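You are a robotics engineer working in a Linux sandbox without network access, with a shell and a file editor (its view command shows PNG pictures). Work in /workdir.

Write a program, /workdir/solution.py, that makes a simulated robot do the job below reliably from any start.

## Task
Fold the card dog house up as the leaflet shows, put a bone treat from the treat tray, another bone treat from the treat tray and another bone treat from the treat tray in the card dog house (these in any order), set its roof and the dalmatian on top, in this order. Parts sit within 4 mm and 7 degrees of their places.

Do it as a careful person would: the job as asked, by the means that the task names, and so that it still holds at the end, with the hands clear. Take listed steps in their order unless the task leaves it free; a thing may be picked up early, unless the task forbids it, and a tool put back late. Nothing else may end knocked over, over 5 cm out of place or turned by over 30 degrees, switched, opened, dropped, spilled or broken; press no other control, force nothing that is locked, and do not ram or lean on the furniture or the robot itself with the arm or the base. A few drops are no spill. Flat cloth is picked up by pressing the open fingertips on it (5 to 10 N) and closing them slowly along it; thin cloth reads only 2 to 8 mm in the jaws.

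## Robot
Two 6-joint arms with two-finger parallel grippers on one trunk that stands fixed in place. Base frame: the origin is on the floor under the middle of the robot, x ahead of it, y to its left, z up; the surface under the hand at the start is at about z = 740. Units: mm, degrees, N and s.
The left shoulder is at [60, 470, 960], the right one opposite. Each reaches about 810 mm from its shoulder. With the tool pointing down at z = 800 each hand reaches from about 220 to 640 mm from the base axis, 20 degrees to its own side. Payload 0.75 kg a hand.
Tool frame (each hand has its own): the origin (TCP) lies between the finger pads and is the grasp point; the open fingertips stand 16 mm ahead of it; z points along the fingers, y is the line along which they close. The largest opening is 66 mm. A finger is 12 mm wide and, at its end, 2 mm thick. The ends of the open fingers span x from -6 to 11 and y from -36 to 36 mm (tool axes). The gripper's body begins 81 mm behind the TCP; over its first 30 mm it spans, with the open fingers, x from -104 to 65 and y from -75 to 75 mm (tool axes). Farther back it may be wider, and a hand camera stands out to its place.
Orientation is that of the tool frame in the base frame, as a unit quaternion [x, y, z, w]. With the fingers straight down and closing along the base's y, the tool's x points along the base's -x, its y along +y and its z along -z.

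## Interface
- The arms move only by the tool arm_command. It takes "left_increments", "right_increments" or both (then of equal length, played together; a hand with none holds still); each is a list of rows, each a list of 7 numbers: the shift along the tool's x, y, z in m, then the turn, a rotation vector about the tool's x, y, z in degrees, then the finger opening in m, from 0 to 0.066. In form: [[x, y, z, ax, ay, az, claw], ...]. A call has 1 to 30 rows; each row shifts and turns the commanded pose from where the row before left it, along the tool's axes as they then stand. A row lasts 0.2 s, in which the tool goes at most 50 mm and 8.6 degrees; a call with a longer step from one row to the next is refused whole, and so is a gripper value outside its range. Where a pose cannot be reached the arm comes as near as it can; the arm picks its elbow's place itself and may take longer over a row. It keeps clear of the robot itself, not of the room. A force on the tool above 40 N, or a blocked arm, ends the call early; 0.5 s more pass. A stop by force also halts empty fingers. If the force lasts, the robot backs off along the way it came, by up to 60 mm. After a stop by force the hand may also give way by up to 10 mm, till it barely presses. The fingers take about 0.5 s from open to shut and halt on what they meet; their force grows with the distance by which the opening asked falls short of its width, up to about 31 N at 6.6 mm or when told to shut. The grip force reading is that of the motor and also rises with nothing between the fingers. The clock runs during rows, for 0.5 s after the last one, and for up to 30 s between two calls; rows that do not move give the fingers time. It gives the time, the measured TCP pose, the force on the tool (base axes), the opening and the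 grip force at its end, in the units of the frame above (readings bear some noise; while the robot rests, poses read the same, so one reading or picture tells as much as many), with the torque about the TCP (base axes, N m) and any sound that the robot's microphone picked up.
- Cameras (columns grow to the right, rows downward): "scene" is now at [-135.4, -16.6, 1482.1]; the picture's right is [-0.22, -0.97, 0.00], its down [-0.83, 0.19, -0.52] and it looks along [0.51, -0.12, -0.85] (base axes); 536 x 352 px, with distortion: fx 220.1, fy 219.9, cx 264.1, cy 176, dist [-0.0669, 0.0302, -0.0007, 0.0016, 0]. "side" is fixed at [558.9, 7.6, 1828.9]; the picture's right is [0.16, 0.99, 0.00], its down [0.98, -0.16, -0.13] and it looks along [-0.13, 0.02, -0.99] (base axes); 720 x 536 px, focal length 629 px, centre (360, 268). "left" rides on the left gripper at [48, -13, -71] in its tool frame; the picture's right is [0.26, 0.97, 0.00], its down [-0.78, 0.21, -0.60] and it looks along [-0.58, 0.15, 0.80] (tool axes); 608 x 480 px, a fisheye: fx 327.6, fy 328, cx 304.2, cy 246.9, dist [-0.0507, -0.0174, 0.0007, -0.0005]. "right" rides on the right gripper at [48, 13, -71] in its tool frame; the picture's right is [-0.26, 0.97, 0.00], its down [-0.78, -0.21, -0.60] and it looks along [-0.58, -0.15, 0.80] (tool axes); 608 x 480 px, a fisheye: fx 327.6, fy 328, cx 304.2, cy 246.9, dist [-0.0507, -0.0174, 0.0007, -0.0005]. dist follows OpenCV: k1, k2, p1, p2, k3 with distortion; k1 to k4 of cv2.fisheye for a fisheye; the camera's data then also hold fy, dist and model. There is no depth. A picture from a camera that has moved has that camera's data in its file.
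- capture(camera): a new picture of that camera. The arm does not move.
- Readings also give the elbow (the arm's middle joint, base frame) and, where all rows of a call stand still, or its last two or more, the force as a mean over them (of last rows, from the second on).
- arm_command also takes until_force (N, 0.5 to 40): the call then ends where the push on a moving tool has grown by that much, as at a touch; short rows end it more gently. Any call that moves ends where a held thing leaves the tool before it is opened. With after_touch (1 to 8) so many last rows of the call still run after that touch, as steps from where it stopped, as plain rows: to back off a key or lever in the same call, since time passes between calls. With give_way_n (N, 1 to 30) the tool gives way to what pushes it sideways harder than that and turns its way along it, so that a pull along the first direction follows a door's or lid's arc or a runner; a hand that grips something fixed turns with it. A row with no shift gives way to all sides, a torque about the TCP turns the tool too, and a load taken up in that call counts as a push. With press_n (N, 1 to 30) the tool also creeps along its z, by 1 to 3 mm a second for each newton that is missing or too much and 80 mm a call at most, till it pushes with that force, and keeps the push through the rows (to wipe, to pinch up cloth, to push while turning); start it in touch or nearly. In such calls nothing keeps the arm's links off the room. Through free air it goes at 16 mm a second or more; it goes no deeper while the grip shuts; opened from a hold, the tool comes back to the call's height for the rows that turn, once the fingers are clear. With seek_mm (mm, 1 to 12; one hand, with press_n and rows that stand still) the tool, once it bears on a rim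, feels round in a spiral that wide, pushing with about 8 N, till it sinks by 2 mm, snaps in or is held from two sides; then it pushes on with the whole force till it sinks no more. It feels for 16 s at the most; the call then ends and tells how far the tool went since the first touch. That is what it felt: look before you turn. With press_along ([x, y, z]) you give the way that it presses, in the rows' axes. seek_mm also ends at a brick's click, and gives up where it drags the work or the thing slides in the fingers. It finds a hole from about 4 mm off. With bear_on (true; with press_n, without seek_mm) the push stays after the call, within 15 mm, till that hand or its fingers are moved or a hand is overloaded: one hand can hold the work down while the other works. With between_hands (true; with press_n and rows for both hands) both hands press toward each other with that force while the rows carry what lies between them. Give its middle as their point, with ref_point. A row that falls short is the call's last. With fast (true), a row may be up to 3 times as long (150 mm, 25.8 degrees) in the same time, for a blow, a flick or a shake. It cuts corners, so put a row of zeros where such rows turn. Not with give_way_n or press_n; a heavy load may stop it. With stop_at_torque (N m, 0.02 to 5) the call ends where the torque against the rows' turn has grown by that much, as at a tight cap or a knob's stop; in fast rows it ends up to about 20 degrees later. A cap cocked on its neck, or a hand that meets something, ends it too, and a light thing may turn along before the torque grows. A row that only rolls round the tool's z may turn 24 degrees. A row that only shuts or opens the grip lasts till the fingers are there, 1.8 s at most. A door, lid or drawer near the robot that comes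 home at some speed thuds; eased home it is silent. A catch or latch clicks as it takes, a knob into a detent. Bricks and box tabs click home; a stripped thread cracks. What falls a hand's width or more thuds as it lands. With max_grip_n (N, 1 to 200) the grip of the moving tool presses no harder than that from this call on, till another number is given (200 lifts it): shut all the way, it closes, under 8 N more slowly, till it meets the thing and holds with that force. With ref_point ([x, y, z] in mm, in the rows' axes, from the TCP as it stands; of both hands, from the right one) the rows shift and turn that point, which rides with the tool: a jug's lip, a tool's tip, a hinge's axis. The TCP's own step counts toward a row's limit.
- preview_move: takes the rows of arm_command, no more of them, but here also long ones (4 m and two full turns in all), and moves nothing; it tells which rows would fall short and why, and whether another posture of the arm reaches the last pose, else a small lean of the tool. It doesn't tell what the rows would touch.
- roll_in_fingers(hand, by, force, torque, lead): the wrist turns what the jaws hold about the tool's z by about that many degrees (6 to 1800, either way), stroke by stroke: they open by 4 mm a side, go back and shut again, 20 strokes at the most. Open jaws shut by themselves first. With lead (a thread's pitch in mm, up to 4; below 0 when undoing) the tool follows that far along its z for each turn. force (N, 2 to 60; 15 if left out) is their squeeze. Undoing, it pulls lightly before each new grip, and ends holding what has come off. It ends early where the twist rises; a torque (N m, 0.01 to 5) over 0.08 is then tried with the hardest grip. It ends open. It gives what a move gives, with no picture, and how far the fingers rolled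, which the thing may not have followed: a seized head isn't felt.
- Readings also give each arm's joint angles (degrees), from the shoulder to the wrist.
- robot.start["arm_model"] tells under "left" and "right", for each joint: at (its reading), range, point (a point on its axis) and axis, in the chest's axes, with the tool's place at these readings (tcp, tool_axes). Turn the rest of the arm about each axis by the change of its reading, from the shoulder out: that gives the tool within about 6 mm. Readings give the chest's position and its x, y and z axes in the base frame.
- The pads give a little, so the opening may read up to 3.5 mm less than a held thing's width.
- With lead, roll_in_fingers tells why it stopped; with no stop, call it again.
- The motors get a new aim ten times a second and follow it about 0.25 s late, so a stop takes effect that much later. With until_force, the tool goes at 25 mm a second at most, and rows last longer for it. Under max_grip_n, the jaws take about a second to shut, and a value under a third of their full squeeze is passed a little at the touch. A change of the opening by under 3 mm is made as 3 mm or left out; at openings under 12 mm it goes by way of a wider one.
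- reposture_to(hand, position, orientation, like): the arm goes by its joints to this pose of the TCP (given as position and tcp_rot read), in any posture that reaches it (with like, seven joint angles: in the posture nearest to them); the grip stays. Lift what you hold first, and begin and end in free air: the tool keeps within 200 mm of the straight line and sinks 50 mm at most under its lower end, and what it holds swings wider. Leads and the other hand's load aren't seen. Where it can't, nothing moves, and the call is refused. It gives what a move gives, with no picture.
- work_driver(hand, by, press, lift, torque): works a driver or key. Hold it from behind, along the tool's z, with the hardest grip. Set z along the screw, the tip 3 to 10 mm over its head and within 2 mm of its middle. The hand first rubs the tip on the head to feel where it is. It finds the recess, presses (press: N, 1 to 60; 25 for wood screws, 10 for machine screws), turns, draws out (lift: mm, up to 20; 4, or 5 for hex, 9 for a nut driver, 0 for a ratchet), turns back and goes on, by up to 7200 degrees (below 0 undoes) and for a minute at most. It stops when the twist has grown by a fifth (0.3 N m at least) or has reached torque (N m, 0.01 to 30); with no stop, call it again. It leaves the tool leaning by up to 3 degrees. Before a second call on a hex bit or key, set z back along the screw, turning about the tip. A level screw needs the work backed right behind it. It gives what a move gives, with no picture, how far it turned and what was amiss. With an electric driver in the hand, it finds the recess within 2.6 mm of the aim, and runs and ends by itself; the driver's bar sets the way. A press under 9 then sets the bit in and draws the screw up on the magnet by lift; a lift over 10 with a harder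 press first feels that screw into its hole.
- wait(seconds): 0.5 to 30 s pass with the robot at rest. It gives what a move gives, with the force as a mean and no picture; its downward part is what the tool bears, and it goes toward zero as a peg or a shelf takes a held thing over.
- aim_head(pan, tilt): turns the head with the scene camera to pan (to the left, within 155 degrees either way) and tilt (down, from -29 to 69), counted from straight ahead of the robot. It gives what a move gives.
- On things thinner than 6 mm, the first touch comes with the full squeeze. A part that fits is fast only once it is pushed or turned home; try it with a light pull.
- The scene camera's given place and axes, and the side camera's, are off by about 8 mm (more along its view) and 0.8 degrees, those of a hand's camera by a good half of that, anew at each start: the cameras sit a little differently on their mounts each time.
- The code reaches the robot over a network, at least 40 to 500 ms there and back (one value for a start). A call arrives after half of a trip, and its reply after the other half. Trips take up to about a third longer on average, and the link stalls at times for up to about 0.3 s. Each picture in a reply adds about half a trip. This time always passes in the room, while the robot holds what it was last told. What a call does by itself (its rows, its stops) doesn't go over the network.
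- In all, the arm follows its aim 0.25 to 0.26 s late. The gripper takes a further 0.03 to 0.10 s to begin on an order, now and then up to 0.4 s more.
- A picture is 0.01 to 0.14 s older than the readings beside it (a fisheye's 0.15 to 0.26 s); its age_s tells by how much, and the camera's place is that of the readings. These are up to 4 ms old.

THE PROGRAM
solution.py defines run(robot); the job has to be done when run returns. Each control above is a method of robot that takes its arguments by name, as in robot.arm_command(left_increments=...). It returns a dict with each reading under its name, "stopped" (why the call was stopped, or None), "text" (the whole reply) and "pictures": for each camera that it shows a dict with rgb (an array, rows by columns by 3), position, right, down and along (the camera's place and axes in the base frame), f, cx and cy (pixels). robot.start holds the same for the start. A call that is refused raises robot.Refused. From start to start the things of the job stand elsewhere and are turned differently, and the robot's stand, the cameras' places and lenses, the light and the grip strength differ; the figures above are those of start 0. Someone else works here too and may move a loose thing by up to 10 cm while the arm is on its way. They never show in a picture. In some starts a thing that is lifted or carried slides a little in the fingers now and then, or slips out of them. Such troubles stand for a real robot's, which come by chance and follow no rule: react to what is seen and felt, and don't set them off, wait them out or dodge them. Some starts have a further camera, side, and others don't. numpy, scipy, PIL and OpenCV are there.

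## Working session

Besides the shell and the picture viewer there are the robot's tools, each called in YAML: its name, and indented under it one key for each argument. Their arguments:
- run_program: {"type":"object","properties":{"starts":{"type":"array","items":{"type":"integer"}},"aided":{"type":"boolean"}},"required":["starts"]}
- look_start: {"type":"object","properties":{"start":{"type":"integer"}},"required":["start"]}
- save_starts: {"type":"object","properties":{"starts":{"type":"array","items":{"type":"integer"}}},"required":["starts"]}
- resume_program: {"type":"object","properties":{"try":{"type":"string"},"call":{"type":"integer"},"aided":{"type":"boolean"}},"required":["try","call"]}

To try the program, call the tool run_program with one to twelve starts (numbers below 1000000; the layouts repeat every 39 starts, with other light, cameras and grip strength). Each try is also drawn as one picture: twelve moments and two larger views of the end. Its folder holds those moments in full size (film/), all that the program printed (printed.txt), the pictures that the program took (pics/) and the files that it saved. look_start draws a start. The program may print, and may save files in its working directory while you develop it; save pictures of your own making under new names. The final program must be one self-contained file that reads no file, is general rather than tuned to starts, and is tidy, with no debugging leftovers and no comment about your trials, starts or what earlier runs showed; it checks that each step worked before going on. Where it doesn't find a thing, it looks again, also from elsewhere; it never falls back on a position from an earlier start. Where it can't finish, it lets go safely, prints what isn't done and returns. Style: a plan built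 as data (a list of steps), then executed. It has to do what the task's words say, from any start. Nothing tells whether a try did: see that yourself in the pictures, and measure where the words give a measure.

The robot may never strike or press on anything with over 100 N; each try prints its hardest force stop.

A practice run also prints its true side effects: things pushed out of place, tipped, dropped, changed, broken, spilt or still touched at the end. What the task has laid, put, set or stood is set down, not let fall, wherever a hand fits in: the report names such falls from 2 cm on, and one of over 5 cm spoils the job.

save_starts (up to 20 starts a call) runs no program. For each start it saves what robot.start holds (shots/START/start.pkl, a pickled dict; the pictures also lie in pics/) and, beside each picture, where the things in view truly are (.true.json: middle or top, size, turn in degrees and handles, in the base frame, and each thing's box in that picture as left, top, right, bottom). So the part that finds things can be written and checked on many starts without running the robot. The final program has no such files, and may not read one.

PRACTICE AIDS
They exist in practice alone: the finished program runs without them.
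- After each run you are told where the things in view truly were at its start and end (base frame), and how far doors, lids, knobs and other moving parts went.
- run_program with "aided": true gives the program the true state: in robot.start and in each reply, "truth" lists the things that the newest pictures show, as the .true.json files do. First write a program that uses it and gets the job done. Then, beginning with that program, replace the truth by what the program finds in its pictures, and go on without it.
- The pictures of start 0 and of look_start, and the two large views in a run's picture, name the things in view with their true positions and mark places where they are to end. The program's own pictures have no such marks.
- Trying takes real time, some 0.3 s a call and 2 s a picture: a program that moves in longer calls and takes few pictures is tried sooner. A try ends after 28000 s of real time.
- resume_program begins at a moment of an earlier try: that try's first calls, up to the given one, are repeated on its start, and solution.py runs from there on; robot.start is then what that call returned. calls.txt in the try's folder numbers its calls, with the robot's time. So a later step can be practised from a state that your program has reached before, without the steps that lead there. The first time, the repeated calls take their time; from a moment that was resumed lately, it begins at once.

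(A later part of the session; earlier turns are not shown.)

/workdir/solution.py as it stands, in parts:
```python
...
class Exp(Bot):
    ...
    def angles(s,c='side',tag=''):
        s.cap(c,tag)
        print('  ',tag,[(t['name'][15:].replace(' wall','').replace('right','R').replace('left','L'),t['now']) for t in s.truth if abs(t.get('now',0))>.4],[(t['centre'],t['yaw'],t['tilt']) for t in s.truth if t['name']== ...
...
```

```bash
mkdir -p /workdir/src; cd /workdir; cat > src/a_geom.py <<'E'
"""Folds the card dog house, fills it with three treats, and sets its roof and the dalmatian on top."""
import copy

import cv2
import numpy as np
from scipy.ndimage import gaussian_filter1d
from scipy.optimize import least_squares
from scipy.spatial.transform import Rotation

# ---------------------------------------------------------------- geometry (mm, degrees)

TABLE = 740.0
UP = np.array([0.0, 0.0, 1.0])


def vec(*values):
    return np.array(values, float)


def unit(v):
    v = np.asarray(v, float)
    return v / (np.linalg.norm(v, axis=-1, keepdims=True) + 1e-12)


def sin(a):
    return np.sin(np.radians(a))


def cos(a):
    return np.cos(np.radians(a))


def atan2(y, x):
    return np.degrees(np.arctan2(y, x))


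def wrap(a, period=360.0):
    return (a + period / 2) % period - period / 2


def rx(a):
    c, s = cos(a), sin(a)
    return np.array([[1, 0, 0], [0, c, -s], [0, s, c]])


def ry(a):
    c, s = cos(a), sin(a)
    return np.array([[c, 0, s], [0, 1, 0], [-s, 0, c]])


def rz(a):
    c, s = cos(a), sin(a)
    return np.array([[c, -s, 0], [s, c, 0], [0, 0, 1]])


def rot(rotvec):
    return cv2.Rodrigues(np.radians(np.asarray(rotvec, float)))[0]


def rotvec(R):
    return Rotation.from_matrix(R).as_rotvec(degrees=True)


def aim(z, x):
    """The axes with this z, and with x as near to the given direction as may be."""
    z = unit(z)
    x = unit(np.asarray(x, float) - z * np.dot(x, z))
    return np.column_stack([x, np.cross(z, x), z])


class Frame:
    """A rigid pose: origin p and axes R."""

    def __init__(self, p=(0, 0, 0), R=np.eye(3)):
        self.p, self.R = np.array(p, float), np.array(R, float)

    def __matmul__(self, other):
        return Frame(self.p + self.R @ other.p, self.R @ other.R)

    def __call__(self, points):
        return np.asarray(points, float) @ self.R.T + self.p

    def inv(self):
        return Frame(-self.R.T @ self.p, self.R.T)

    def shifted(self, d):
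        return Frame(self.p + d, self.R)

    def nudged(self, six):
        """Shifted by the first three numbers and turned about its origin by the last three."""
        return Frame(self.p + six[:3], rot(six[3:]) @ self.R)

    def towards(self, other, share):
        return Frame(self.p + share * (other.p - self.p), self.R @ rot(share * rotvec(self.R.T @ other.R)))


def hinged(point, R):
    """The motion that turns by R about a point."""
    return Frame(np.asarray(point, float) - R @ point, R)


# ---------------------------------------------------------------- arm kinematics

SIDE = {"left": 1, "right": -1}
UPPER_ARM, FOREARM, HAND, ELBOW_SET = 305.9, 300.0, 200.0, 11.23
JOINT_LOW = vec(-170, -100, 14, -170, 12, -170)
JOINT_HIGH = vec(170, 68, 170, 170, 122, 170)
REACH = 596.0


def shoulder(hand):
    return vec(60, 470 * SIDE[hand], 960)


def links(hand, q):
    """The frames at the elbow, at the wrist and at the TCP."""
    s = SIDE[hand]
    R = rz(-s * q[0]) @ ry(q[1])
    elbow = Frame(shoulder(hand) + R @ vec(59.55, 0, 300), R @ ry(q[2]))
    wrist = Frame(elbow([0, 0, FOREARM]), elbow.R @ rz(-s * q[3]) @ ry(q[4]))
    return elbow, wrist, Frame(wrist([0, 0, HAND]), wrist.R @ rz(-s * q[5]))


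def forward(hand, q):
    return links(hand, q)[2]


def inverse(hand, pose):
    """The joint angles for a pose, and the distance from shoulder to wrist that it needs."""
    s = SIDE[hand]
    w = pose.p - HAND * pose.R[:, 2] - shoulder(hand)
    reach = np.linalg.norm(w)
    d = min(reach, UPPER_ARM + FOREARM - 0.01)
    raised = np.degrees(np.arccos((UPPER_ARM ** 2 + d * d - FOREARM ** 2) / (2 * UPPER_ARM * d)))
    bent = 180 - np.degrees(np.arccos((UPPER_ARM ** 2 + FOREARM ** 2 - d * d) / (2 * UPPER_ARM * FOREARM)))
    azimuth = atan2(w[1], w[0])
    q1, q2 = np.degrees(np.arccos(w[2] / reach)) - raised - ELBOW_SET, bent + ELBOW_SET
    M = (rz(azimuth) @ ry(q1 + q2)).T @ pose.R
    pitch = np.degrees(np.arccos(np.clip(M[2, 2], -1, 1)))
    return vec(-s * azimuth, q1, q2, -s * atan2(M[1, 2], M[0, 2]), pitch, -s * atan2(M[2, 1], -M[2, 0])), reach


def joint_axes(hand, q):
    """Each joint's axis and a point on it."""
    s = SIDE[hand]
    elbow, wrist, _ = links(hand, q)
    axes = [-s * UP, elbow.R[:, 1], elbow.R[:, 1], -s * elbow.R[:, 2], wrist.R[:, 1], -s * wrist.R[:, 2]]
    return np.array(axes), np.array([shoulder(hand)] * 2 + [elbow.p] + [wrist.p] * 3)


def levers(hand, q, point):
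    """The way that a point of the tool goes per radian of each joint."""
    axes, origins = joint_axes(hand, q)
    return np.cross(axes, point - origins)

E
cat > src/b_camera.py <<'E'

# ---------------------------------------------------------------- cameras

class Camera:
    """A picture with its lens and its pose (x right, y down, z along the view)."""

    def __init__(self, picture):
        u, _, vt = np.linalg.svd(np.array([picture["right"], picture["down"], picture["along"]], float).T)
        self.pose = Frame(picture["position"], u @ vt)
        self.f = vec(picture["f"], picture.get("fy", picture["f"]))
        self.centre = vec(picture["cx"], picture["cy"])
        self.fisheye = picture.get("model") == "fisheye"
        self.k = np.array(picture.get("dist", [0] * 5), float)
        self.rgb = np.asarray(picture["rgb"])
        self.cache = {}

    def at(self, pose):
        other = copy.copy(self)
        other.pose = pose
        return other

    def project(self, points):
        Q = (np.asarray(points, float) - self.pose.p) @ self.pose.R
        k = self.k
        if self.fisheye:
            r = np.hypot(Q[..., 0], Q[..., 1]) + 1e-9
            t = np.minimum(np.arctan2(r, Q[..., 2]), 1.45)
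            t2 = t * t
            ab = Q[..., :2] * (t * (1 + t2 * (k[0] + t2 * (k[1] + t2 * (k[2] + t2 * k[3])))) / r)[..., None]
        else:
            ab = self._distort(np.clip(Q[..., :2] / np.maximum(Q[..., 2:], 1e-3), -2, 2))
        return ab * self.f + self.centre

    def _distort(self, ab):
        k, a, b = self.k, ab[..., 0], ab[..., 1]
        r2 = a * a + b * b
        d = 1 + r2 * (k[0] + r2 * (k[1] + r2 * k[4]))
        return np.stack([a * d + 2 * k[2] * a * b + k[3] * (r2 + 2 * a * a),
                         b * d + k[2] * (r2 + 2 * b * b) + 2 * k[3] * a * b], -1)

    def rays(self, pixels):
        seen = (np.asarray(pixels, float) - self.centre) / self.f
        k = self.k
        if self.fisheye:
            r = np.linalg.norm(seen, axis=-1, keepdims=True) + 1e-9
            t = r.copy()
            for _ in range(8):
                t2 = t * t
                t = np.minimum(r / (1 + t2 * (k[0] + t2 * (k[1] + t2 * (k[2] + t2 * k[3])))), 1.5)
            local = np.concatenate([seen / r * np.sin(t), np.cos(t)], -1)
        else:
            ab = seen.copy()
            for _ in range(10):
                ab = ab + seen - self._distort(ab)
            local = unit(np.concatenate([ab, np.ones_like(ab[..., :1])], -1))
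        return local @ self.pose.R.T

    def on_level(self, pixels, z):
        """Where the pixels' rays meet the level z."""
        rays = self.rays(pixels)
        return self.pose.p + rays * ((z - self.pose.p[2]) / np.minimum(rays[..., 2:], -1e-3))

    def across(self, points, tangents, outward):
        """The pixels of edge points, and the picture's directions across the edges, pointing outward."""
        uv = self.project(points)
        t = self.project(points + 0.1 * tangents) - uv
        n = unit(np.stack([-t[:, 1], t[:, 0]], 1))
        flip = np.sum((self.project(points + 0.1 * outward) - uv) * n, 1) < 0
        return uv, np.where(flip[:, None], -n, n)

    def layer(self, name):
        """A smoothed channel of the picture, or the mask of a material."""
        if not self.cache:
            self.cache.update(materials(self.rgb))
        return self.cache[name]


def materials(rgb):
    smooth = cv2.GaussianBlur(rgb.astype(np.float32), (0, 0), 0.8)
    r, g, b = cv2.split(smooth)
    warm, yellow = (r - g) / (r + g + 8), (r - b) / (r + b + 8)
    masks = {"card": (warm > 0.015) & (warm < 0.2) & (yellow > 0.06) & (r > 55),
             "mat": (warm < -0.07) & (g > 35),
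             "roof": (warm > 0.27) & (r > 45) & (g - b < 0.12 * r),
             "treat": (warm > 0.17) & (r > 45) & (g - b > 0.14 * r)}
    layers = {name: mask.astype(np.float32) for name, mask in masks.items()}
    return {"red": r, "green": g, "blue": b, "grey": smooth.mean(2), **layers}


def sample(image, uv):
    flat = np.asarray(uv, np.float32).reshape(-1, 2)
    width = 4096
    padded = np.zeros((-(-max(len(flat), 1) // width) * width, 2), np.float32)
    padded[:len(flat)] = flat
    values = cv2.remap(image, padded.reshape(-1, width, 2), None, cv2.INTER_LINEAR)
    return values.reshape(len(padded), *image.shape[2:])[:len(flat)].reshape(uv.shape[:-1] + image.shape[2:])


def scan(uv, n, span):
    """Steps along short lines across edges, and the pixels at these steps."""
    steps = np.arange(-span, span + 0.01, 0.5)
    return steps, uv[:, None] + n[:, None] * steps[:, None]


def slope(image, lines):
    """The rise per pixel along scan lines."""
    return 2 * gaussian_filter1d(sample(image, lines), 1.5, axis=1, order=1, mode="nearest")


def summit(score, steps):
    """The place and height of each row's highest score."""
    i = np.clip(score.argmax(1), 1, len(steps) - 2)
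    a, b, c = (score[np.arange(len(i)), i + k] for k in (-1, 0, 1))
    return steps[i] + 0.5 * np.clip(0.5 * (a - c) / np.minimum(a - 2 * b + c, -1e-9), -1, 1), b


# ---------------------------------------------------------------- hand cameras against the fingers

TIP = vec(2.6, 0, 15.6)


def nominal_mount(hand):
    s = SIDE[hand]
    return Frame(vec(48, -13 * s, -71), aim(vec(-0.5765, 0.1527 * s, 0.8027), vec(0.256 * s, 0.9667, 0)))


def finger_outline(opening):
    """Points, tangents and outward directions of the fingers' outline as the hand's camera sees it."""
    points, outward = [], []
    for s in (1, -1):
        pad = opening / 2 - 0.34
        back, front, share = np.arange(2, 26, 1.5), np.arange(2, 44, 2.5), np.linspace(0.15, 0.85, 8)
        points += [np.stack([7.39 + 0.21 * back, s * (pad + 2.71 + 0.41 * back), TIP[2] - back], 1),
                   np.stack([-2.13 - 0.35 * front, s * (pad + 0.1 * front), TIP[2] - front], 1),
                   np.stack([-2.13 + 9.52 * share, s * pad + 0 * share, TIP[2] + 0 * share], 1)]
        outward += [np.tile(o, (len(p), 1)) for o, p in zip(([0.7, 0.7 * s, 0.3], [-1, 0, 0.3], [0, 0, 1]), points[-3:])]
    return np.vstack(points), np.vstack([np.gradient(p, axis=0) for p in points]), np.vstack(outward)


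def find_mount(camera, hand, opening):
    """The camera's pose in the tool frame, and the share of the fingers' outline that bears it out."""
    nominal = nominal_mount(hand)
    points, tangents, outward = finger_outline(opening)
    grey = camera.layer("grey")
    dark = np.log(np.minimum(cv2.GaussianBlur(grey, (0, 0), 1.3), 75) + 10)
    _, n = camera.at(nominal).across(points, tangents, outward)
    shift = np.zeros(3)
    for step, count in ((1.5, 9), (0.5, 3)):
        axis = step * np.arange(-count, count + 1)
        grid = shift + np.stack(np.meshgrid(axis, axis, axis), -1).reshape(-1, 3)
        uv = camera.at(nominal).project(points - grid[:, None])
        shift = grid[(sample(dark, uv + 3 * n) - sample(dark, uv - 3 * n)).sum(1).argmax()]
    six = np.r_[shift, 0, 0, 0]
    for span in (6, 3):
        uv, n = camera.at(nominal.nudged(six)).across(points, tangents, outward)
        steps, lines = scan(uv, n, span)
        offset, rise = summit(slope(grey, lines) / (1 + (sample(grey, lines - 3 * n[:, None]) / 55) ** 4), steps)
        seen = uv + n * offset[:, None]

        def misfit(x):
            gaps = np.sum((camera.at(nominal.nudged(x)).project(points) - seen) * n, 1)[rise > 5]
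            return np.r_[gaps / 0.8, x[:3] / 8, x[3:] / 0.6]
        six = least_squares(misfit, six, loss="cauchy").x
    return nominal.nudged(six), np.sum(np.abs(misfit(six)[:-6]) < 1) / len(points)

E
cat > src/c_arm.py <<'E'

# ---------------------------------------------------------------- what is known

class Belief:
    """Named blocks of numbers with one joint covariance: the arms' errors and the things' poses."""

    def __init__(self):
        self.x, self.P, self.index = np.zeros(0), np.zeros((0, 0)), {}

    def __getitem__(self, name):
        return self.x[self.index[name]]

    def set(self, name, mean, sigma):
        n = len(mean)
        if name not in self.index:
            self.index[name] = np.arange(len(self.x), len(self.x) + n)
            self.x, self.P = np.r_[self.x, np.zeros(n)], np.pad(self.P, (0, n))
        i = self.index[name]
        self.x[i], self.P[i, :], self.P[:, i] = mean, 0, 0
        self.P[i, i] = np.square(sigma)

    def sigma(self, name):
        i = self.index[name]
        return np.sqrt(self.P[i, i])

    def loosen(self, name, sigma):
        i = self.index[name]
        self.P[i, i] += np.square(sigma)

    def fade(self, name, keep, sigma):
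        """Lets a block drift back toward zero with the given spread."""
        i = self.index[name]
        self.x[i] *= keep
        self.P[i, :] *= keep
        self.P[:, i] *= keep
        self.loosen(name, np.sqrt(1 - keep ** 2) * np.asarray(sigma))

    def copy(self):
        return copy.deepcopy(self)

    def adopt(self, other):
        self.x, self.P, self.index = other.x.copy(), other.P.copy(), dict(other.index)

    def refine(self, prior, names, misfit, soft=1.5, rounds=3):
        """Fits the named blocks to residuals (in units of their noise), starting from the present values."""
        i = np.concatenate([self.index[name] for name in names])
        stiffness = np.linalg.inv(prior.P[np.ix_(i, i)])
        for _ in range(rounds):
            r = misfit()
            J = np.empty((len(r), len(i)))
            for column, k in enumerate(i):
                self.x[k] += 0.01
                J[:, column] = (misfit() - r) / 0.01
                self.x[k] -= 0.01
            w = 1 / (1 + (r / soft) ** 2)
            H = J.T @ (J * w[:, None]) + stiffness
            self.x[i] -= np.linalg.solve(H, J.T @ (w * r) + stiffness @ (self.x[i] - prior.x[i]))
        gain = prior.P[:, i] @ stiffness
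        self.x = prior.x + gain @ (self.x[i] - prior.x[i])
        P = prior.P - gain @ (prior.P[np.ix_(i, i)] - np.linalg.inv(H)) @ gain.T
        self.P = (P + P.T) / 2


# ---------------------------------------------------------------- one arm

STICTION = vec(0.13, 0.80, 0.36, 0.22, 0.22, 0.15)      # degrees by which each joint trails its command
SOFTNESS = vec(1.33, 0.45, 0.25, 5.4, 1.5, 5.5)         # degrees per N m
ERROR_MEAN = vec(0, 0, 0, 0, 0, 0, 0.7, 0, 0, 0, 0.38, 0, 0, 0, 0)
ERROR_SIGMA = vec(0.7, 0.4, 0.4, 3, 3, 3, 0.3, 0.3, 1, 0.1, 0.15, 0.3, 5, 5, 3)
PLAY_SIGMA = vec(0.7, 0.7, 0.6, 0.2, 0.2, 0.2)


class Goal:
    """A true pose of the TCP, with the opening (None: as before) and a force to exert at the fingertips."""

    def __init__(self, pose, opening=None, push=(0, 0, 0)):
        self.pose, self.opening, self.push = pose, opening, np.array(push, float)


class Arm:
    """Turns true poses into commands, allowing for the readings' errors, for sag and for friction."""

    def __init__(self, hand, belief, reply):
        self.hand, self.belief = hand, belief
        self.blocks = [hand + " error", hand + " play"]
        belief.set(self.blocks[0], ERROR_MEAN, ERROR_SIGMA)
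        belief.set(self.blocks[1], np.zeros(6), PLAY_SIGMA)
        self.mount = nominal_mount(hand)
        self.read(reply)
        self.command = self.reading
        self.opening = self.width
        self.trim = np.zeros(6)
        self.wanted, self.heading, self.push = self.q.copy(), np.zeros(6), np.zeros(3)
        self.looked_from = self.q.copy()

    def read(self, reply):
        hand = self.hand
        self.reading = Frame(reply[hand + "_position"], Rotation.from_quat(reply[hand + "_tcp_rot"]).as_matrix())
        self.q = inverse(hand, self.reading)[0]
        self.force = np.array(reply[hand + "_ft_force"], float)
        self.width = float(reply[hand + "_gripper_width"])

    def true_pose(self, q, belief=None):
        error, play = ((belief or self.belief)[name] for name in self.blocks)
        pose = forward(self.hand, q + error[:6]) @ Frame(error[6:9], rot(error[9:12]))
        return pose.shifted(error[12:]).nudged(play)

    def joints_for(self, pose):
        error, play = (self.belief[name] for name in self.blocks)
        plain = pose.nudged(-play).shifted(-error[12:]) @ Frame(error[6:9], rot(error[9:12])).inv()
        q, reach = inverse(self.hand, plain)
        return q - error[:6], reach

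    def margin(self, pose):
        """How far inside the arm's range a pose lies; below zero it is out of it."""
        q, reach = self.joints_for(pose)
        return min(np.min(q - JOINT_LOW), np.min(JOINT_HIGH - q), (REACH - reach) / 2)

    @property
    def pose(self):
        return self.true_pose(self.q)

    @property
    def target(self):
        return self.true_pose(self.wanted)

    def lead(self, q, heading, push):
        """The angles by which the command has to lead the joints."""
        tip = forward(self.hand, q)(TIP)
        lever = levers(self.hand, q, tip) / 1000
        sag = vec(0, 0.55 - 1.9 * sin(q[1] + ELBOW_SET), 0, 4.5 * lever[3, 2], -0.7 + 2.5 * lever[4, 2], 0)
        return self.trim + sag + STICTION * heading + SOFTNESS * (lever @ push)

    def step(self, q, push, opening):
        """The rows that take the arm on to these joint angles."""
        change = q - self.wanted
        self.heading = np.where(np.abs(change) > 0.02, np.sign(change), self.heading)
        self.wanted, self.push, self.opening = q, push, opening
        return forward(self.hand, q + self.lead(q, self.heading, push))

    def learn(self, moved):
        """Corrects the lead by what the joints that moved in free air fell short."""
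        self.trim += np.where(moved, 0.7, 0) * np.clip(self.wanted - self.q, -2, 2)


# ---------------------------------------------------------------- both arms

class Stopped(Exception):
    """A move was cut short."""


class Body:
    """The robot: moves, pictures and sounds."""

    def __init__(self, robot):
        self.robot, self.reply, self.belief = robot, robot.start, Belief()
        self.arms = {hand: Arm(hand, self.belief, robot.start) for hand in SIDE}
        self.heard = ""

    def take(self, reply):
        self.reply = reply
        self.heard += str(reply.get("sound", ""))
        for arm in self.arms.values():
            arm.read(reply)
            if "commanded pose is now the measured" in reply["text"]:
                arm.command, arm.wanted, arm.push = arm.reading, arm.q.copy(), np.zeros(3)

    def picture(self, name):
        camera = Camera(self.robot.capture(camera=name)["pictures"][name])
        if name not in self.arms:
            return camera
        arm = self.arms[name]
        self.belief.fade(arm.blocks[1], 0.9 * np.exp(-np.abs(arm.q - arm.looked_from).sum() / 60), PLAY_SIGMA)
        arm.looked_from = arm.q.copy()
        return camera.at(arm.pose @ arm.mount)

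    def play(self, tracks, **options):
        """Runs lists of (joint angles, push, opening), one a hand and all equally long, a row for each entry."""
        rows = {hand: [] for hand in tracks}
        for entries in zip(*tracks.values()):
            ends = {hand: self.arms[hand].step(*entry) for hand, entry in zip(tracks, entries)}
            starts = {hand: self.arms[hand].command for hand in tracks}
            parts = max(max(np.linalg.norm(ends[h].p - starts[h].p) / 49,
                            np.linalg.norm(rotvec(starts[h].R.T @ ends[h].R)) / 8.5) for h in tracks)
            parts = max(1, int(np.ceil(parts)))
            for hand in tracks:
                arm = self.arms[hand]
                for k in range(parts):
                    pose = starts[hand].towards(ends[hand], (k + 1) / parts)
                    change, arm.command = arm.command.inv() @ pose, pose
                    rows[hand].append([*map(float, change.p / 1000), *map(float, rotvec(change.R)),
                                       float(np.clip(arm.opening, 0, 66)) / 1000])
        for first in range(0, len(rows[next(iter(rows))]), 30):
            self.take(self.robot.arm_command(**{h + "_increments": r[first:first + 30] for h, r in rows.items()}, **options))
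            if self.reply["stopped"]:
                raise Stopped(self.reply["stopped"])

    def move(self, speed=25, turn=6, rest=0, free=False, options=None, **goals):
        """Takes the hands along straight lines through their goals, by at most speed and turn a row."""
        goals = {hand: way if isinstance(way, list) else [way] for hand, way in goals.items()}
        goals = {hand: [g if isinstance(g, Goal) else Goal(g) for g in way] for hand, way in goals.items()}
        arms = [self.arms[hand] for hand in goals]
        before = {arm.hand: arm.q for arm in arms}
        last = {arm.hand: Goal(arm.target, arm.opening, arm.push) for arm in arms}
        tracks = {hand: [] for hand in goals}
        for stage in zip(*goals.values()):
            count = max(max(np.linalg.norm(g.pose.p - last[h].pose.p) / speed, np.linalg.norm(g.push - last[h].push) / 6,
                            np.linalg.norm(rotvec(g.pose.R.T @ last[h].pose.R)) / turn) for h, g in zip(goals, stage))
            count = max(1, int(np.ceil(count)))
            for arm, goal in zip(arms, stage):
                start = last[arm.hand]
                opening = start.opening if goal.opening is None else goal.opening
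                for share in np.arange(1, count + 1) / count:
                    q, reach = arm.joints_for(start.pose.towards(goal.pose, share))
                    if reach > REACH + 8 or np.any(q < JOINT_LOW - 4) or np.any(q > JOINT_HIGH + 4):
                        raise Stopped(f"out of the {arm.hand} arm's range")
                    tracks[arm.hand].append((q, start.push + share * (goal.push - start.push), opening))
                last[arm.hand] = Goal(goal.pose, opening, goal.push)
        self.play({hand: track + track[-1:] * rest for hand, track in tracks.items()}, **(options or {}))
        if free:
            for arm in arms:
                arm.learn(np.abs(arm.q - before[arm.hand]) > 0.15)

    def swing(self, hand, pose, opening=None):
        """Takes a hand to a pose by its joints, slowing toward the end."""
        arm = self.arms[hand]
        before, start, end = arm.q, arm.wanted, arm.joints_for(pose)[0]
        way = np.linalg.norm(pose.p - arm.target.p)
        count = int(max(np.max(np.abs(end - start) / vec(4, 4, 5, 7, 6, 8)), way / 38)) + 2
        shares = np.r_[np.arange(1, count) / (count - 0.6), 1]
        opening = arm.opening if opening is None else opening
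        self.play({hand: [(start + share * (end - start), np.zeros(3), opening) for share in shares]})
        arm.learn(np.abs(arm.q - before) > 0.15)

    def settle(self, hand, pose, tolerance=0.7, tries=4):
        """Brings a free hand to a pose, joint by joint, and leaves the joints in the middle of their slack."""
        arm = self.arms[hand]
        q = arm.joints_for(pose)[0]
        for _ in range(tries):
            if np.linalg.norm(arm.pose(TIP) - pose(TIP)) < tolerance:
                break
            before, short = arm.q, q - arm.q
            matters = np.abs(short) * np.linalg.norm(levers(hand, q, pose(TIP)), axis=1).clip(100) / 57.3 > tolerance / 3
            arm.wanted, arm.heading = q, np.where(matters, np.sign(short), 0)
            self.play({hand: [(q, np.zeros(3), arm.opening)] * 2})
            arm.learn(matters | (np.abs(arm.q - before) > 0.15))
        return np.linalg.norm(arm.pose(TIP) - pose(TIP))

E
cat > src/d_house.py <<'E'

# ---------------------------------------------------------------- the card house

CARD = 2.0
GABLE_HINGE, GABLE_APEX = 56.1, 159.3
EAR_HINGE, WALL_HINGE, TOP_HINGE, INNER_HINGE, WALL_END = 68.5, 70.8, 122.8, 127.5, 178.3
ENDS = (-1, 1)
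HINGES = ([("gable", sy) for sy in ENDS] + [("ear", sx, sy) for sx in ENDS for sy in ENDS]
          + [(part, sx) for sx in ENDS for part in ("outer", "top", "inner")])


def panel_shapes():
    """Each panel's corners in the flat blank; the door is in the gable at -y."""
    shapes = {("base",): [(WALL_HINGE, -GABLE_HINGE), (WALL_HINGE, GABLE_HINGE),
                          (-WALL_HINGE, GABLE_HINGE), (-WALL_HINGE, -GABLE_HINGE)]}
    for s in ENDS:
        shapes["gable", s] = np.multiply([(-EAR_HINGE, GABLE_HINGE), (EAR_HINGE, GABLE_HINGE), (EAR_HINGE, 112.6),
                                          (0, GABLE_APEX), (-EAR_HINGE, 112.6)], (1, s))
        for part, x0, y0, x1, y1 in (("outer", WALL_HINGE, 56.3, TOP_HINGE, 56.3), ("top", TOP_HINGE, 53.3, INNER_HINGE, 53),
                                     ("inner", INNER_HINGE, 53, WALL_END, 50.3)):
            shapes[part, s] = np.multiply([(x0, y0), (x0, -y0), (x1, -y1), (x1, y1)], (s, 1))
        for sy in ENDS:
            shapes["ear", s, sy] = np.multiply([(EAR_HINGE, 106.3), (EAR_HINGE, 57.6), (120.3, 58.3), (120.3, 90.3),
                                                (95, 104)], (s, sy))
    return {name: np.c_[np.array(corners, float), np.zeros(len(corners))] for name, corners in shapes.items()}


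SHAPES = panel_shapes()


def panel_frames(angles):
    """For each panel, the motion from the flat blank to its place; angles as in HINGES."""
    a = dict(zip(HINGES, angles))
    frames = {("base",): Frame()}
    for s in ENDS:
        frames["gable", s] = hinged(vec(0, s * GABLE_HINGE, 0), rx(s * a["gable", s]))
        for sx in ENDS:
            frames["ear", sx, s] = frames["gable", s] @ hinged(vec(sx * EAR_HINGE, 0, 0), ry(-sx * a["ear", sx, s]))
        chain = Frame()
        for part, x in (("outer", WALL_HINGE), ("top", TOP_HINGE), ("inner", INNER_HINGE)):
            chain = frames[part, s] = chain @ hinged(vec(s * x, 0, 0), ry(-s * a[part, s]))
    return frames


def blank_edges(spacing=5.0):
    """Points along the panels' edges and the base's slots: panel, point, tangent, outward direction."""
    rows = []
    for name, corners in SHAPES.items():
        for a, b in zip(corners, np.roll(corners, -1, 0)):
            length, t = np.linalg.norm(b - a), unit(b - a)
            out = np.cross(t, UP) * np.sign(np.cross(t, UP) @ (a - corners.mean(0)))
            count = int((length - 6) / spacing)
            rows += [(name, a + t * s, t, out) for s in np.linspace(3, length - 3, max(count + 1, 0)) if length > 12]
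    for sx in ENDS:
        for y in (-38, -33, -27, -22, 22, 27, 33, 38):
            rows += [(("base",), vec(sx * 66.3 + e * 1.7, y, 0), vec(0, 1, 0), vec(-e, 0, 0)) for e in ENDS]
    names = list(SHAPES)
    return (np.array([names.index(r[0]) for r in rows]), *(np.array([r[k] for r in rows]) for k in (1, 2, 3)))


EDGE_PANEL, EDGE_POINT, EDGE_TANGENT, EDGE_OUT = blank_edges()


def house_frame(belief):
    x, y, yaw = belief["house"]
    return Frame(vec(x, y, TABLE + CARD / 2), rz(yaw))


def placed_panels(belief):
    """Rotations and origins of all panels, in the order of SHAPES."""
    house, frames = house_frame(belief), panel_frames(belief["folds"])
    placed = [house @ frames[name] for name in SHAPES]
    return np.array([f.R for f in placed]), np.array([f.p for f in placed])


def hidden_by_panels(eye, points, Rs, ps, skip):
    """Which points lie behind a panel other than their own, seen from the eye."""
    hidden = np.zeros(len(points), bool)
    for k, corners in enumerate(SHAPES.values()):
        e, local = (eye - ps[k]) @ Rs[k], (points - ps[k]) @ Rs[k]
        share = e[2] / (e[2] - local[:, 2] + 1e-9)
        hit = e + share[:, None] * (local - e)
        sides = np.cross(np.roll(corners, -1, 0) - corners, hit[:, None] - corners)[..., 2]
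        inside = np.all(sides > 0, 1) | np.all(sides < 0, 1)
        hidden |= inside & (share > 0) & (share < 1) & (np.abs(local[:, 2]) > 1.5) & (skip != k)
    return hidden

E
cat > src/e_see.py <<'E'

# ---------------------------------------------------------------- seeing the house

class View:
    """A picture whose camera pose follows the belief."""

    def __init__(self, camera, arm=None):
        self.camera, self.arm = camera, arm
        self.q = None if arm is None else arm.q.copy()
        self.blocks = arm.blocks if arm else ["head"]

    def posed(self, belief):
        if self.arm is None:
            return self.camera.at(self.camera.pose.nudged(belief["head"]))
        return self.camera.at(self.arm.true_pose(self.q, belief) @ self.arm.mount)


def house_edges(belief, camera):
    """The edges of the card that can be seen: their indices and their points on the card's faces."""
    Rs, ps = placed_panels(belief)
    R, p = Rs[EDGE_PANEL], ps[EDGE_PANEL]
    eye = np.einsum("nji,nj->ni", R, camera.pose.p - p) - EDGE_POINT
    local = EDGE_POINT + UP * (CARD / 2 * np.sign(eye[:, 2]))[:, None]
    world = np.einsum("nij,nj->ni", R, local) + p
    uv = camera.project(world)
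    height, width = camera.rgb.shape[:2]
    shown = (uv > 4).all(1) & (uv < (width - 5, height - 5)).all(1) & (np.abs(unit(eye)[:, 2]) > 0.1)
    shown &= ~hidden_by_panels(camera.pose.p, world, Rs, ps, EDGE_PANEL)
    return np.flatnonzero(shown), local


def edge_points(belief, which, local, frames=None):
    Rs, ps = frames or placed_panels(belief)
    R = Rs[EDGE_PANEL[which]]
    return np.einsum("nij,nj->ni", R, local[which]) + ps[EDGE_PANEL[which]]


def match_house(belief, view, span):
    """Looks across the predicted edges for the step from card to mat."""
    camera = view.posed(belief)
    which, local = house_edges(belief, camera)
    R = placed_panels(belief)[0][EDGE_PANEL[which]]
    tangent, out = (np.einsum("nij,nj->ni", R, v[which]) for v in (EDGE_TANGENT, EDGE_OUT))
    uv, n = camera.across(edge_points(belief, which, local), tangent, out)
    steps, lines = scan(uv, n, span)
    card, mat = camera.layer("card"), camera.layer("mat")
    beyond = np.max([sample(mat, lines + d * n[:, None]) for d in (1.5, 3, 6)], 0)
    score = -slope(camera.layer("red"), lines) * sample(card, lines - 3 * n[:, None]) * beyond
    offset, strength = summit(score, steps)
    good = strength > 4
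    return which[good], local, (uv + n * offset[:, None])[good], n[good]


def fit_house(belief, view, blocks=("house",), spans=(16, 10, 5, 3)):
    """Refines the belief with one picture; returns how many edge points agree."""
    prior = belief.copy()
    for span in spans:
        which, local, seen, n = match_house(belief, view, span)
        if len(which) < 8:
            belief.adopt(prior)
            return 0

        def misfit():
            return np.sum((view.posed(belief).project(edge_points(belief, which, local)) - seen) * n, 1)
        belief.refine(prior, [*view.blocks, *blocks], misfit, soft=max(0.6, span / 5), rounds=2)
    return int(np.sum(np.abs(misfit()) < 1))


def align_blank(belief, view, reach=45):
    """Shifts the belief so that the blank's outline roughly meets the picture's."""
    camera = view.posed(belief)
    card, mat = (cv2.GaussianBlur(camera.layer(name), (0, 0), 3) for name in ("card", "mat"))
    axis = np.arange(-reach, reach + 1, 5.0)
    grid = np.stack(np.meshgrid(axis, axis, [0]), -1).reshape(-1, 1, 3)
    house, best = house_frame(belief), (-1, None)
    for turn in np.arange(-9, 10, 3):
        for rise in (-15, 0, 15):
            trial = Frame(house.p + rise * UP, rz(turn) @ house.R)
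            inside, outside = (camera.project(trial(EDGE_POINT[::3] + d * EDGE_OUT[::3]) + grid) for d in (-5, 5))
            score = (sample(card, inside) * sample(mat, outside)).sum(1)
            if score.max() > best[0]:
                best = (score.max(), trial.shifted(grid[score.argmax(), 0]))
    seen = camera.project(best[1](EDGE_POINT[::10]))
    use = np.all((seen > 0) & (seen < camera.rgb.shape[1::-1]), 1)
    return lambda: (view.posed(belief).project(house_frame(belief)(EDGE_POINT[::10])) - seen)[use].ravel() / 4

E
python3 - <<'E'
import re
s=open('/workdir/src/e_see.py').read()
s=s.replace('''def fit_house(belief, view, blocks=("house",), spans=(16, 10, 5, 3)):
    """Refines the belief with one picture; returns how many edge points agree."""
    prior = belief.copy()
''','''def fit_house(belief, view, blocks=("house",), spans=(16, 10, 5, 3), rough=None):
    """Refines the belief with one picture; returns how many edge points agree."""
    prior = belief.copy()
    if rough:
        belief.refine(prior, [*view.blocks, *blocks], rough, soft=20)
''')
open('/workdir/src/e_see.py','w').write(s)
E
cat > dev/lab.py <<'E'

import pickle
np.set_printoptions(precision=1, suppress=True, linewidth=200)
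NAMES={('gable',-1):'front gable',('gable',1):'back gable',('ear',-1,-1):'left front ear',('ear',-1,1):'left back ear',('ear',1,-1):'right front ear',('ear',1,1):'right back ear',
 ('outer',-1):'left outer wall',('top',-1):'left wall top',('inner',-1):'left inner wall',('outer',1):'right outer wall',('top',1):'right wall top',('inner',1):'right inner wall'}
L,RT='left','right'
class Spy:
    def __init__(s,r): s.r=r; s.start=r.start; s.truth=r.start.get('truth'); s.n=0
    def __getattr__(s,k):
        f=getattr(s.r,k)
        if k=='Refused': return f
        def g(**kw):
            out=f(**kw); s.n+=1
            if 'truth' in out: s.truth=out['truth']
            if k=='capture': s.pic=out['pictures'][kw['camera']]
            if 'sound' in out['text'] or 'heard' in out['text']: print('   SOUND',[l for l in out['text'].split('\n') if 'sound' in l or 'heard' in l])
            return out
        return g
class Lab(Body):
    def __init__(s,robot):
        Body.__init__(s,Spy(robot)); s.log=[]
        H=[t for t in robot.start['truth'] if t['name']=='card dog house'][0]
        s.belief.set('house',[*H['centre'][:2],H['yaw']],[.5,.5,.4]); s.belief.set('folds',np.zeros(12),np.full(12,.01))
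        for h,a in s.arms.items():
            c=Camera(robot.start['pictures'][h]); a.mount,ok=find_mount(c,h,a.width)
            v=View(c,a); fit_house(s.belief,v,rough=align_blank(s.belief,v))
    @property
    def H(s): return house_frame(s.belief)
    def look(s,h,tag='',quiet=False):
        a=s.arms[h]; p0=a.pose(TIP); v=View(s.picture(h),a); s.rec(h,tag); n=fit_house(s.belief,v)
        if not quiet: print('  look',h[0],n,'corr',a.pose(TIP)-p0,'house',s.belief['house'])
    def rec(s,c,tag):
        s.log.append(dict(cam=c,tag=tag,pic=s.robot.pic,truth=s.robot.truth,belief=s.belief.copy(),arms={h:(a.q.copy(),a.mount.p,a.mount.R,a.width) for h,a in s.arms.items()}))
    def save(s):
        for l in s.log: b=l['belief']; l['belief']=(b.x,b.P,b.index)
        pickle.dump(s.log,open('log.pkl','wb'))
    def spy(s,c='side',tag='',adopt=True):
        s.picture(c); s.rec(c,tag); T={t['name']:t for t in s.robot.truth}; out=[]
        for k,hn in enumerate(HINGES):
            t=T.get('card dog house '+NAMES[hn])
            if t:
                if adopt: s.belief.x[s.belief.index['folds'][k]]=t['now']
                if abs(t['now'])>.4: out.append(hn[0][0]+''.join('+' if x>0 else '-' for x in hn[1:])+' %.0f'%t['now'])
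        t=T.get('card dog house')
        if t and adopt and np.abs(np.r_[t['centre'][:2],0]-s.belief['house']*[1,1,0]).max()+abs(wrap(t['yaw']-s.belief['house'][2]))>1.5: s.belief.set('house',[*t['centre'][:2],t['yaw']],[.4,.4,.3])
        print('  #%d'%s.robot.n,tag,'|',', '.join(out),'|',t and (t['centre'],t['yaw'],t['tilt']))
    def tell(s,h,tag='',off=TIP):
        a=s.arms[h]; print(' ',tag,h[0],'tip',s.H.inv()(a.pose(off)),'err',(a.pose(off)-a.target(off))@s.H.R,'F',a.force@s.H.R,'q',a.q.round(),'w',a.width)
    def at(s,tip,R,off=TIP):
        R=s.H.R@R; return Frame(s.H(tip)-R@off,R)
def run(robot):
    b=Lab(robot)
    try: trial(b)
    except Stopped as e: print('STOPPED',e); b.spy()
    finally: b.save()
E
cat > dev/mk.sh <<'E'
#!/bin/bash
cd /workdir; cat src/[a-e]_*.py dev/lab.py "$@" > solution.py; python3 -m py_compile solution.py
E
cat > dev/e5.py <<'E'
def trial(b):
    l,r=b.arms[L],b.arms[RT]
    b.swing(L,Frame([330,220,950],aim(-UP,[-1,0,0])))
    Rh=b.H.R.T@aim([0.1,0.12,-1],[-.5,-1,0])
    b.swing(RT,b.at([0,-35,100],Rh)); b.tell(RT); b.look(RT)
    b.move(right=Goal(b.at([0,-35,12],Rh),0),free=True); b.tell(RT); b.look(RT)
    print(b.settle(RT,b.at([0,-35,6],Rh))); b.tell(RT)
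    b.move(right=Goal(b.at([0,-35,1],Rh),0,[0,0,-20]),rest=1); b.tell(RT,'hold')
    t=20; Rw=aim([0,-sin(t),-cos(t)],[-1,0,0]); off=TIP+[0,-np.sign(Rw[2,1])*33,0]
    b.swing(L,b.at([0,190,100],Rw,off)); b.tell(L,'',off); b.look(L)
    b.move(left=b.at([0,166,15],Rw,off),free=True); b.tell(L,'',off); b.look(L)
    print(b.settle(L,b.at([0,163,4],Rw,off))); b.tell(L,'',off)
    F=lambda *f: b.H.R@vec(*f)
    b.move(left=Goal(b.at([0,162,-.5],Rw,off),None,F(0,0,-2)),speed=2,rest=1); b.tell(L,'down',off)
    b.move(left=Goal(b.at([0,159,-.5],Rw,off),None,F(0,-6,-1)),speed=2,rest=1); b.tell(L,'in',off); b.spy(L)
    for a in (2,5,10,20,30,45,60,75,90):
        Rr=103.2; F0=4 if a<40 else 1
        b.move(left=Goal(b.at([0,56.1+Rr*cos(a),-.5+Rr*sin(a)],Rw,off),None,F(0,-F0*cos(a),-F0*sin(a))),speed=3); b.tell(L,str(a),off); b.spy(L)
E
dev/mk.sh dev/e5.py
```

```text
(no output)
```

run_program:
  starts: [30]
  aided: true

```text
start 30: the program ran to its end; ended at 15 s after 11 calls; force stops 1, the hardest at 46 N; side effects: kennel is still touched; picture: runs/009_start30/film.png
truly, at the start (base frame, mm): card dog house middle [395.0, -55.0, 741.0], turned 28.0 degrees; bone treat middle [463.0, 232.0, 753.0], turned -134.0 degrees; card dog house inside top [394.0, -51.0, 742.0], turned 28.0 degrees; bone treat middle [421.0, 278.0, 753.0], turned -141.0 degrees; bone treat middle [505.0, 186.0, 753.0], turned -127.0 degrees; red dog house roof middle [457.0, -481.0, 792.0], turned 96.0 degrees; stamped dalmatian middle [295.0, -465.0, 804.0], turned -71.0 degrees; card dog house left front ear middle [351.0, -169.0, 741.0], turned to -0.0 degrees (shut 90.0, open 0.0); card dog house left outer wall middle [310.0, -100.0, 741.0], turned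 to 0.0 degrees (shut 90.0, open 0.0); card dog house left wall top middle [285.0, -114.0, 741.0], turned to -0.0 degrees (shut 90.0, open 0.0); card dog house left inner wall middle [260.0, -127.0, 741.0], turned to -0.0 degrees (shut 90.0, open 0.0); card dog house front gable middle [441.0, -141.0, 741.0], turned to -0.0 degrees (shut 90.0, open 0.0); card dog house left back ear middle [276.0, -27.0, 741.0], turned to 0.0 degrees (shut 90.0, open 0.0); card dog house back gable middle [350.0, 32.0, 741.0], turned to -0.0 degrees (shut 90.0, open 0.0); card dog house right back ear middle [440.0, 60.0, 741.0], turned to 0.0 degrees (shut 90.0, open 0.0); card dog house right front ear middle [515.0, -82.0, 741.0], turned to 0.0 degrees (shut 90.0, open 0.0)
truly, at the end (base frame, mm): card dog house middle [396.0, -55.0, 741.0], turned 28.0 degrees; bone treat middle [463.0, 232.0, 753.0], turned -134.0 degrees; card dog house inside top [394.0, -51.0, 742.0], turned 28.0 degrees; bone treat middle [421.0, 278.0, 753.0], turned -141.0 degrees; bone treat middle [505.0, 186.0, 753.0], turned -127.0 degrees; red dog house roof middle [457.0, -481.0, 792.0], turned 96.0 degrees; stamped dalmatian middle [295.0, -465.0, 804.0], turned -71.0 degrees; card dog house front gable middle [442.0, -141.0, 741.0], turned to 0.1 degrees (shut 90.0, open 0.0); card dog house left outer wall middle [311.0, -101.0, 741.0], turned to 0.0 degrees (shut 90.0, open 0.0); card dog house left front ear middle [352.0, -169.0, 741.0], turned to 0.0 degrees (shut 90.0, open 0.0); card dog house right outer wall middle [482.0, -9.0, 741.0], turned to 0.0 degrees (shut 90.0, open 0.0); card dog house right front ear middle [516.0, -82.0, 741.0], turned to 0.0 degrees (shut 90.0, open 0.0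); card dog house left wall top middle [286.0, -114.0, 741.0], turned to -0.0 degrees (shut 90.0, open 0.0); card dog house right wall top middle [507.0, 4.0, 741.0], turned to 0.0 degrees (shut 90.0, open 0.0); card dog house back gable middle [350.0, 31.0, 741.0], turned to 0.0 degrees (shut 90.0, open 0.0); card dog house left back ear middle [277.0, -28.0, 741.0], turned to 0.0 degrees (shut 90.0, open 0.0)
truly, parts that move: card dog house left front ear turns from 90 (shut) to 0 (open) degrees: -0 at the start, -0 to -0 on the way, 0 at the end; card dog house left outer wall turns from 90 (shut) to 0 (open) degrees: 0 at the start, 0 to 0 on the way, 0 at the end; card dog house left wall top turns from 90 (shut) to 0 (open) degrees: -0 at the start, -0 to -0 on the way, -0 at the end; card dog house left inner wall turns from 90 (shut) to 0 (open) degrees: -0 at the start, -0 to -0 on the way, -0 at the end; card dog house front gable turns from 90 (shut) to 0 (open) degrees: -0 at the start, -0 to 0.1 on the way, 0.1 at the end; card dog house left back ear turns from 90 (shut) to 0 (open) degrees: 0 at the start, 0 to 0 on the way, 0 at the end; card dog house back gable turns from 90 (shut) to 0 (open) degrees: -0 at the start, -0 to -0 on the way, 0 at the end; card dog house right back ear turns from 90 (shut) to 0 (open) degrees: 0 at the start, 0 to 0 on the way, 0 at the end
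   r tip [  1.7 -33.8 101.9] err [1.7 1.2 1.9] F [-1.8 -0.5  2.1] q [ 46.  33.  80.   5.  57. -21.] w 66.1
  look r 125 corr [-0.3 -0.5  2.1] house [395.1 -55.   28.1]
   r tip [  4.4 -33.1  17.7] err [4.4 1.9 5.7] F [ 0.8 -0.8  2.4] q [ 46.  42.  82.   5.  46. -21.] w 0.0
  look r 78 corr [ 0.1  0.  -0.3] house [395.1 -55.   28.1]
1.1695847633713004
   r tip [ -0.5 -35.    4.9] err [-0.4 -0.  -1. ] F [ 5.9  2.3 -3. ] q [ 46.  43.  83.   5.  45. -21.] w 0.0
STOPPED stopped in row 5 (right hand): the force on the tool passed its limit at 46 N (the readings are from after the stop); the commanded pose is now the measured one
  #11  |  | ([396.0, -55.0, 741.0], 28.0, 0)
```

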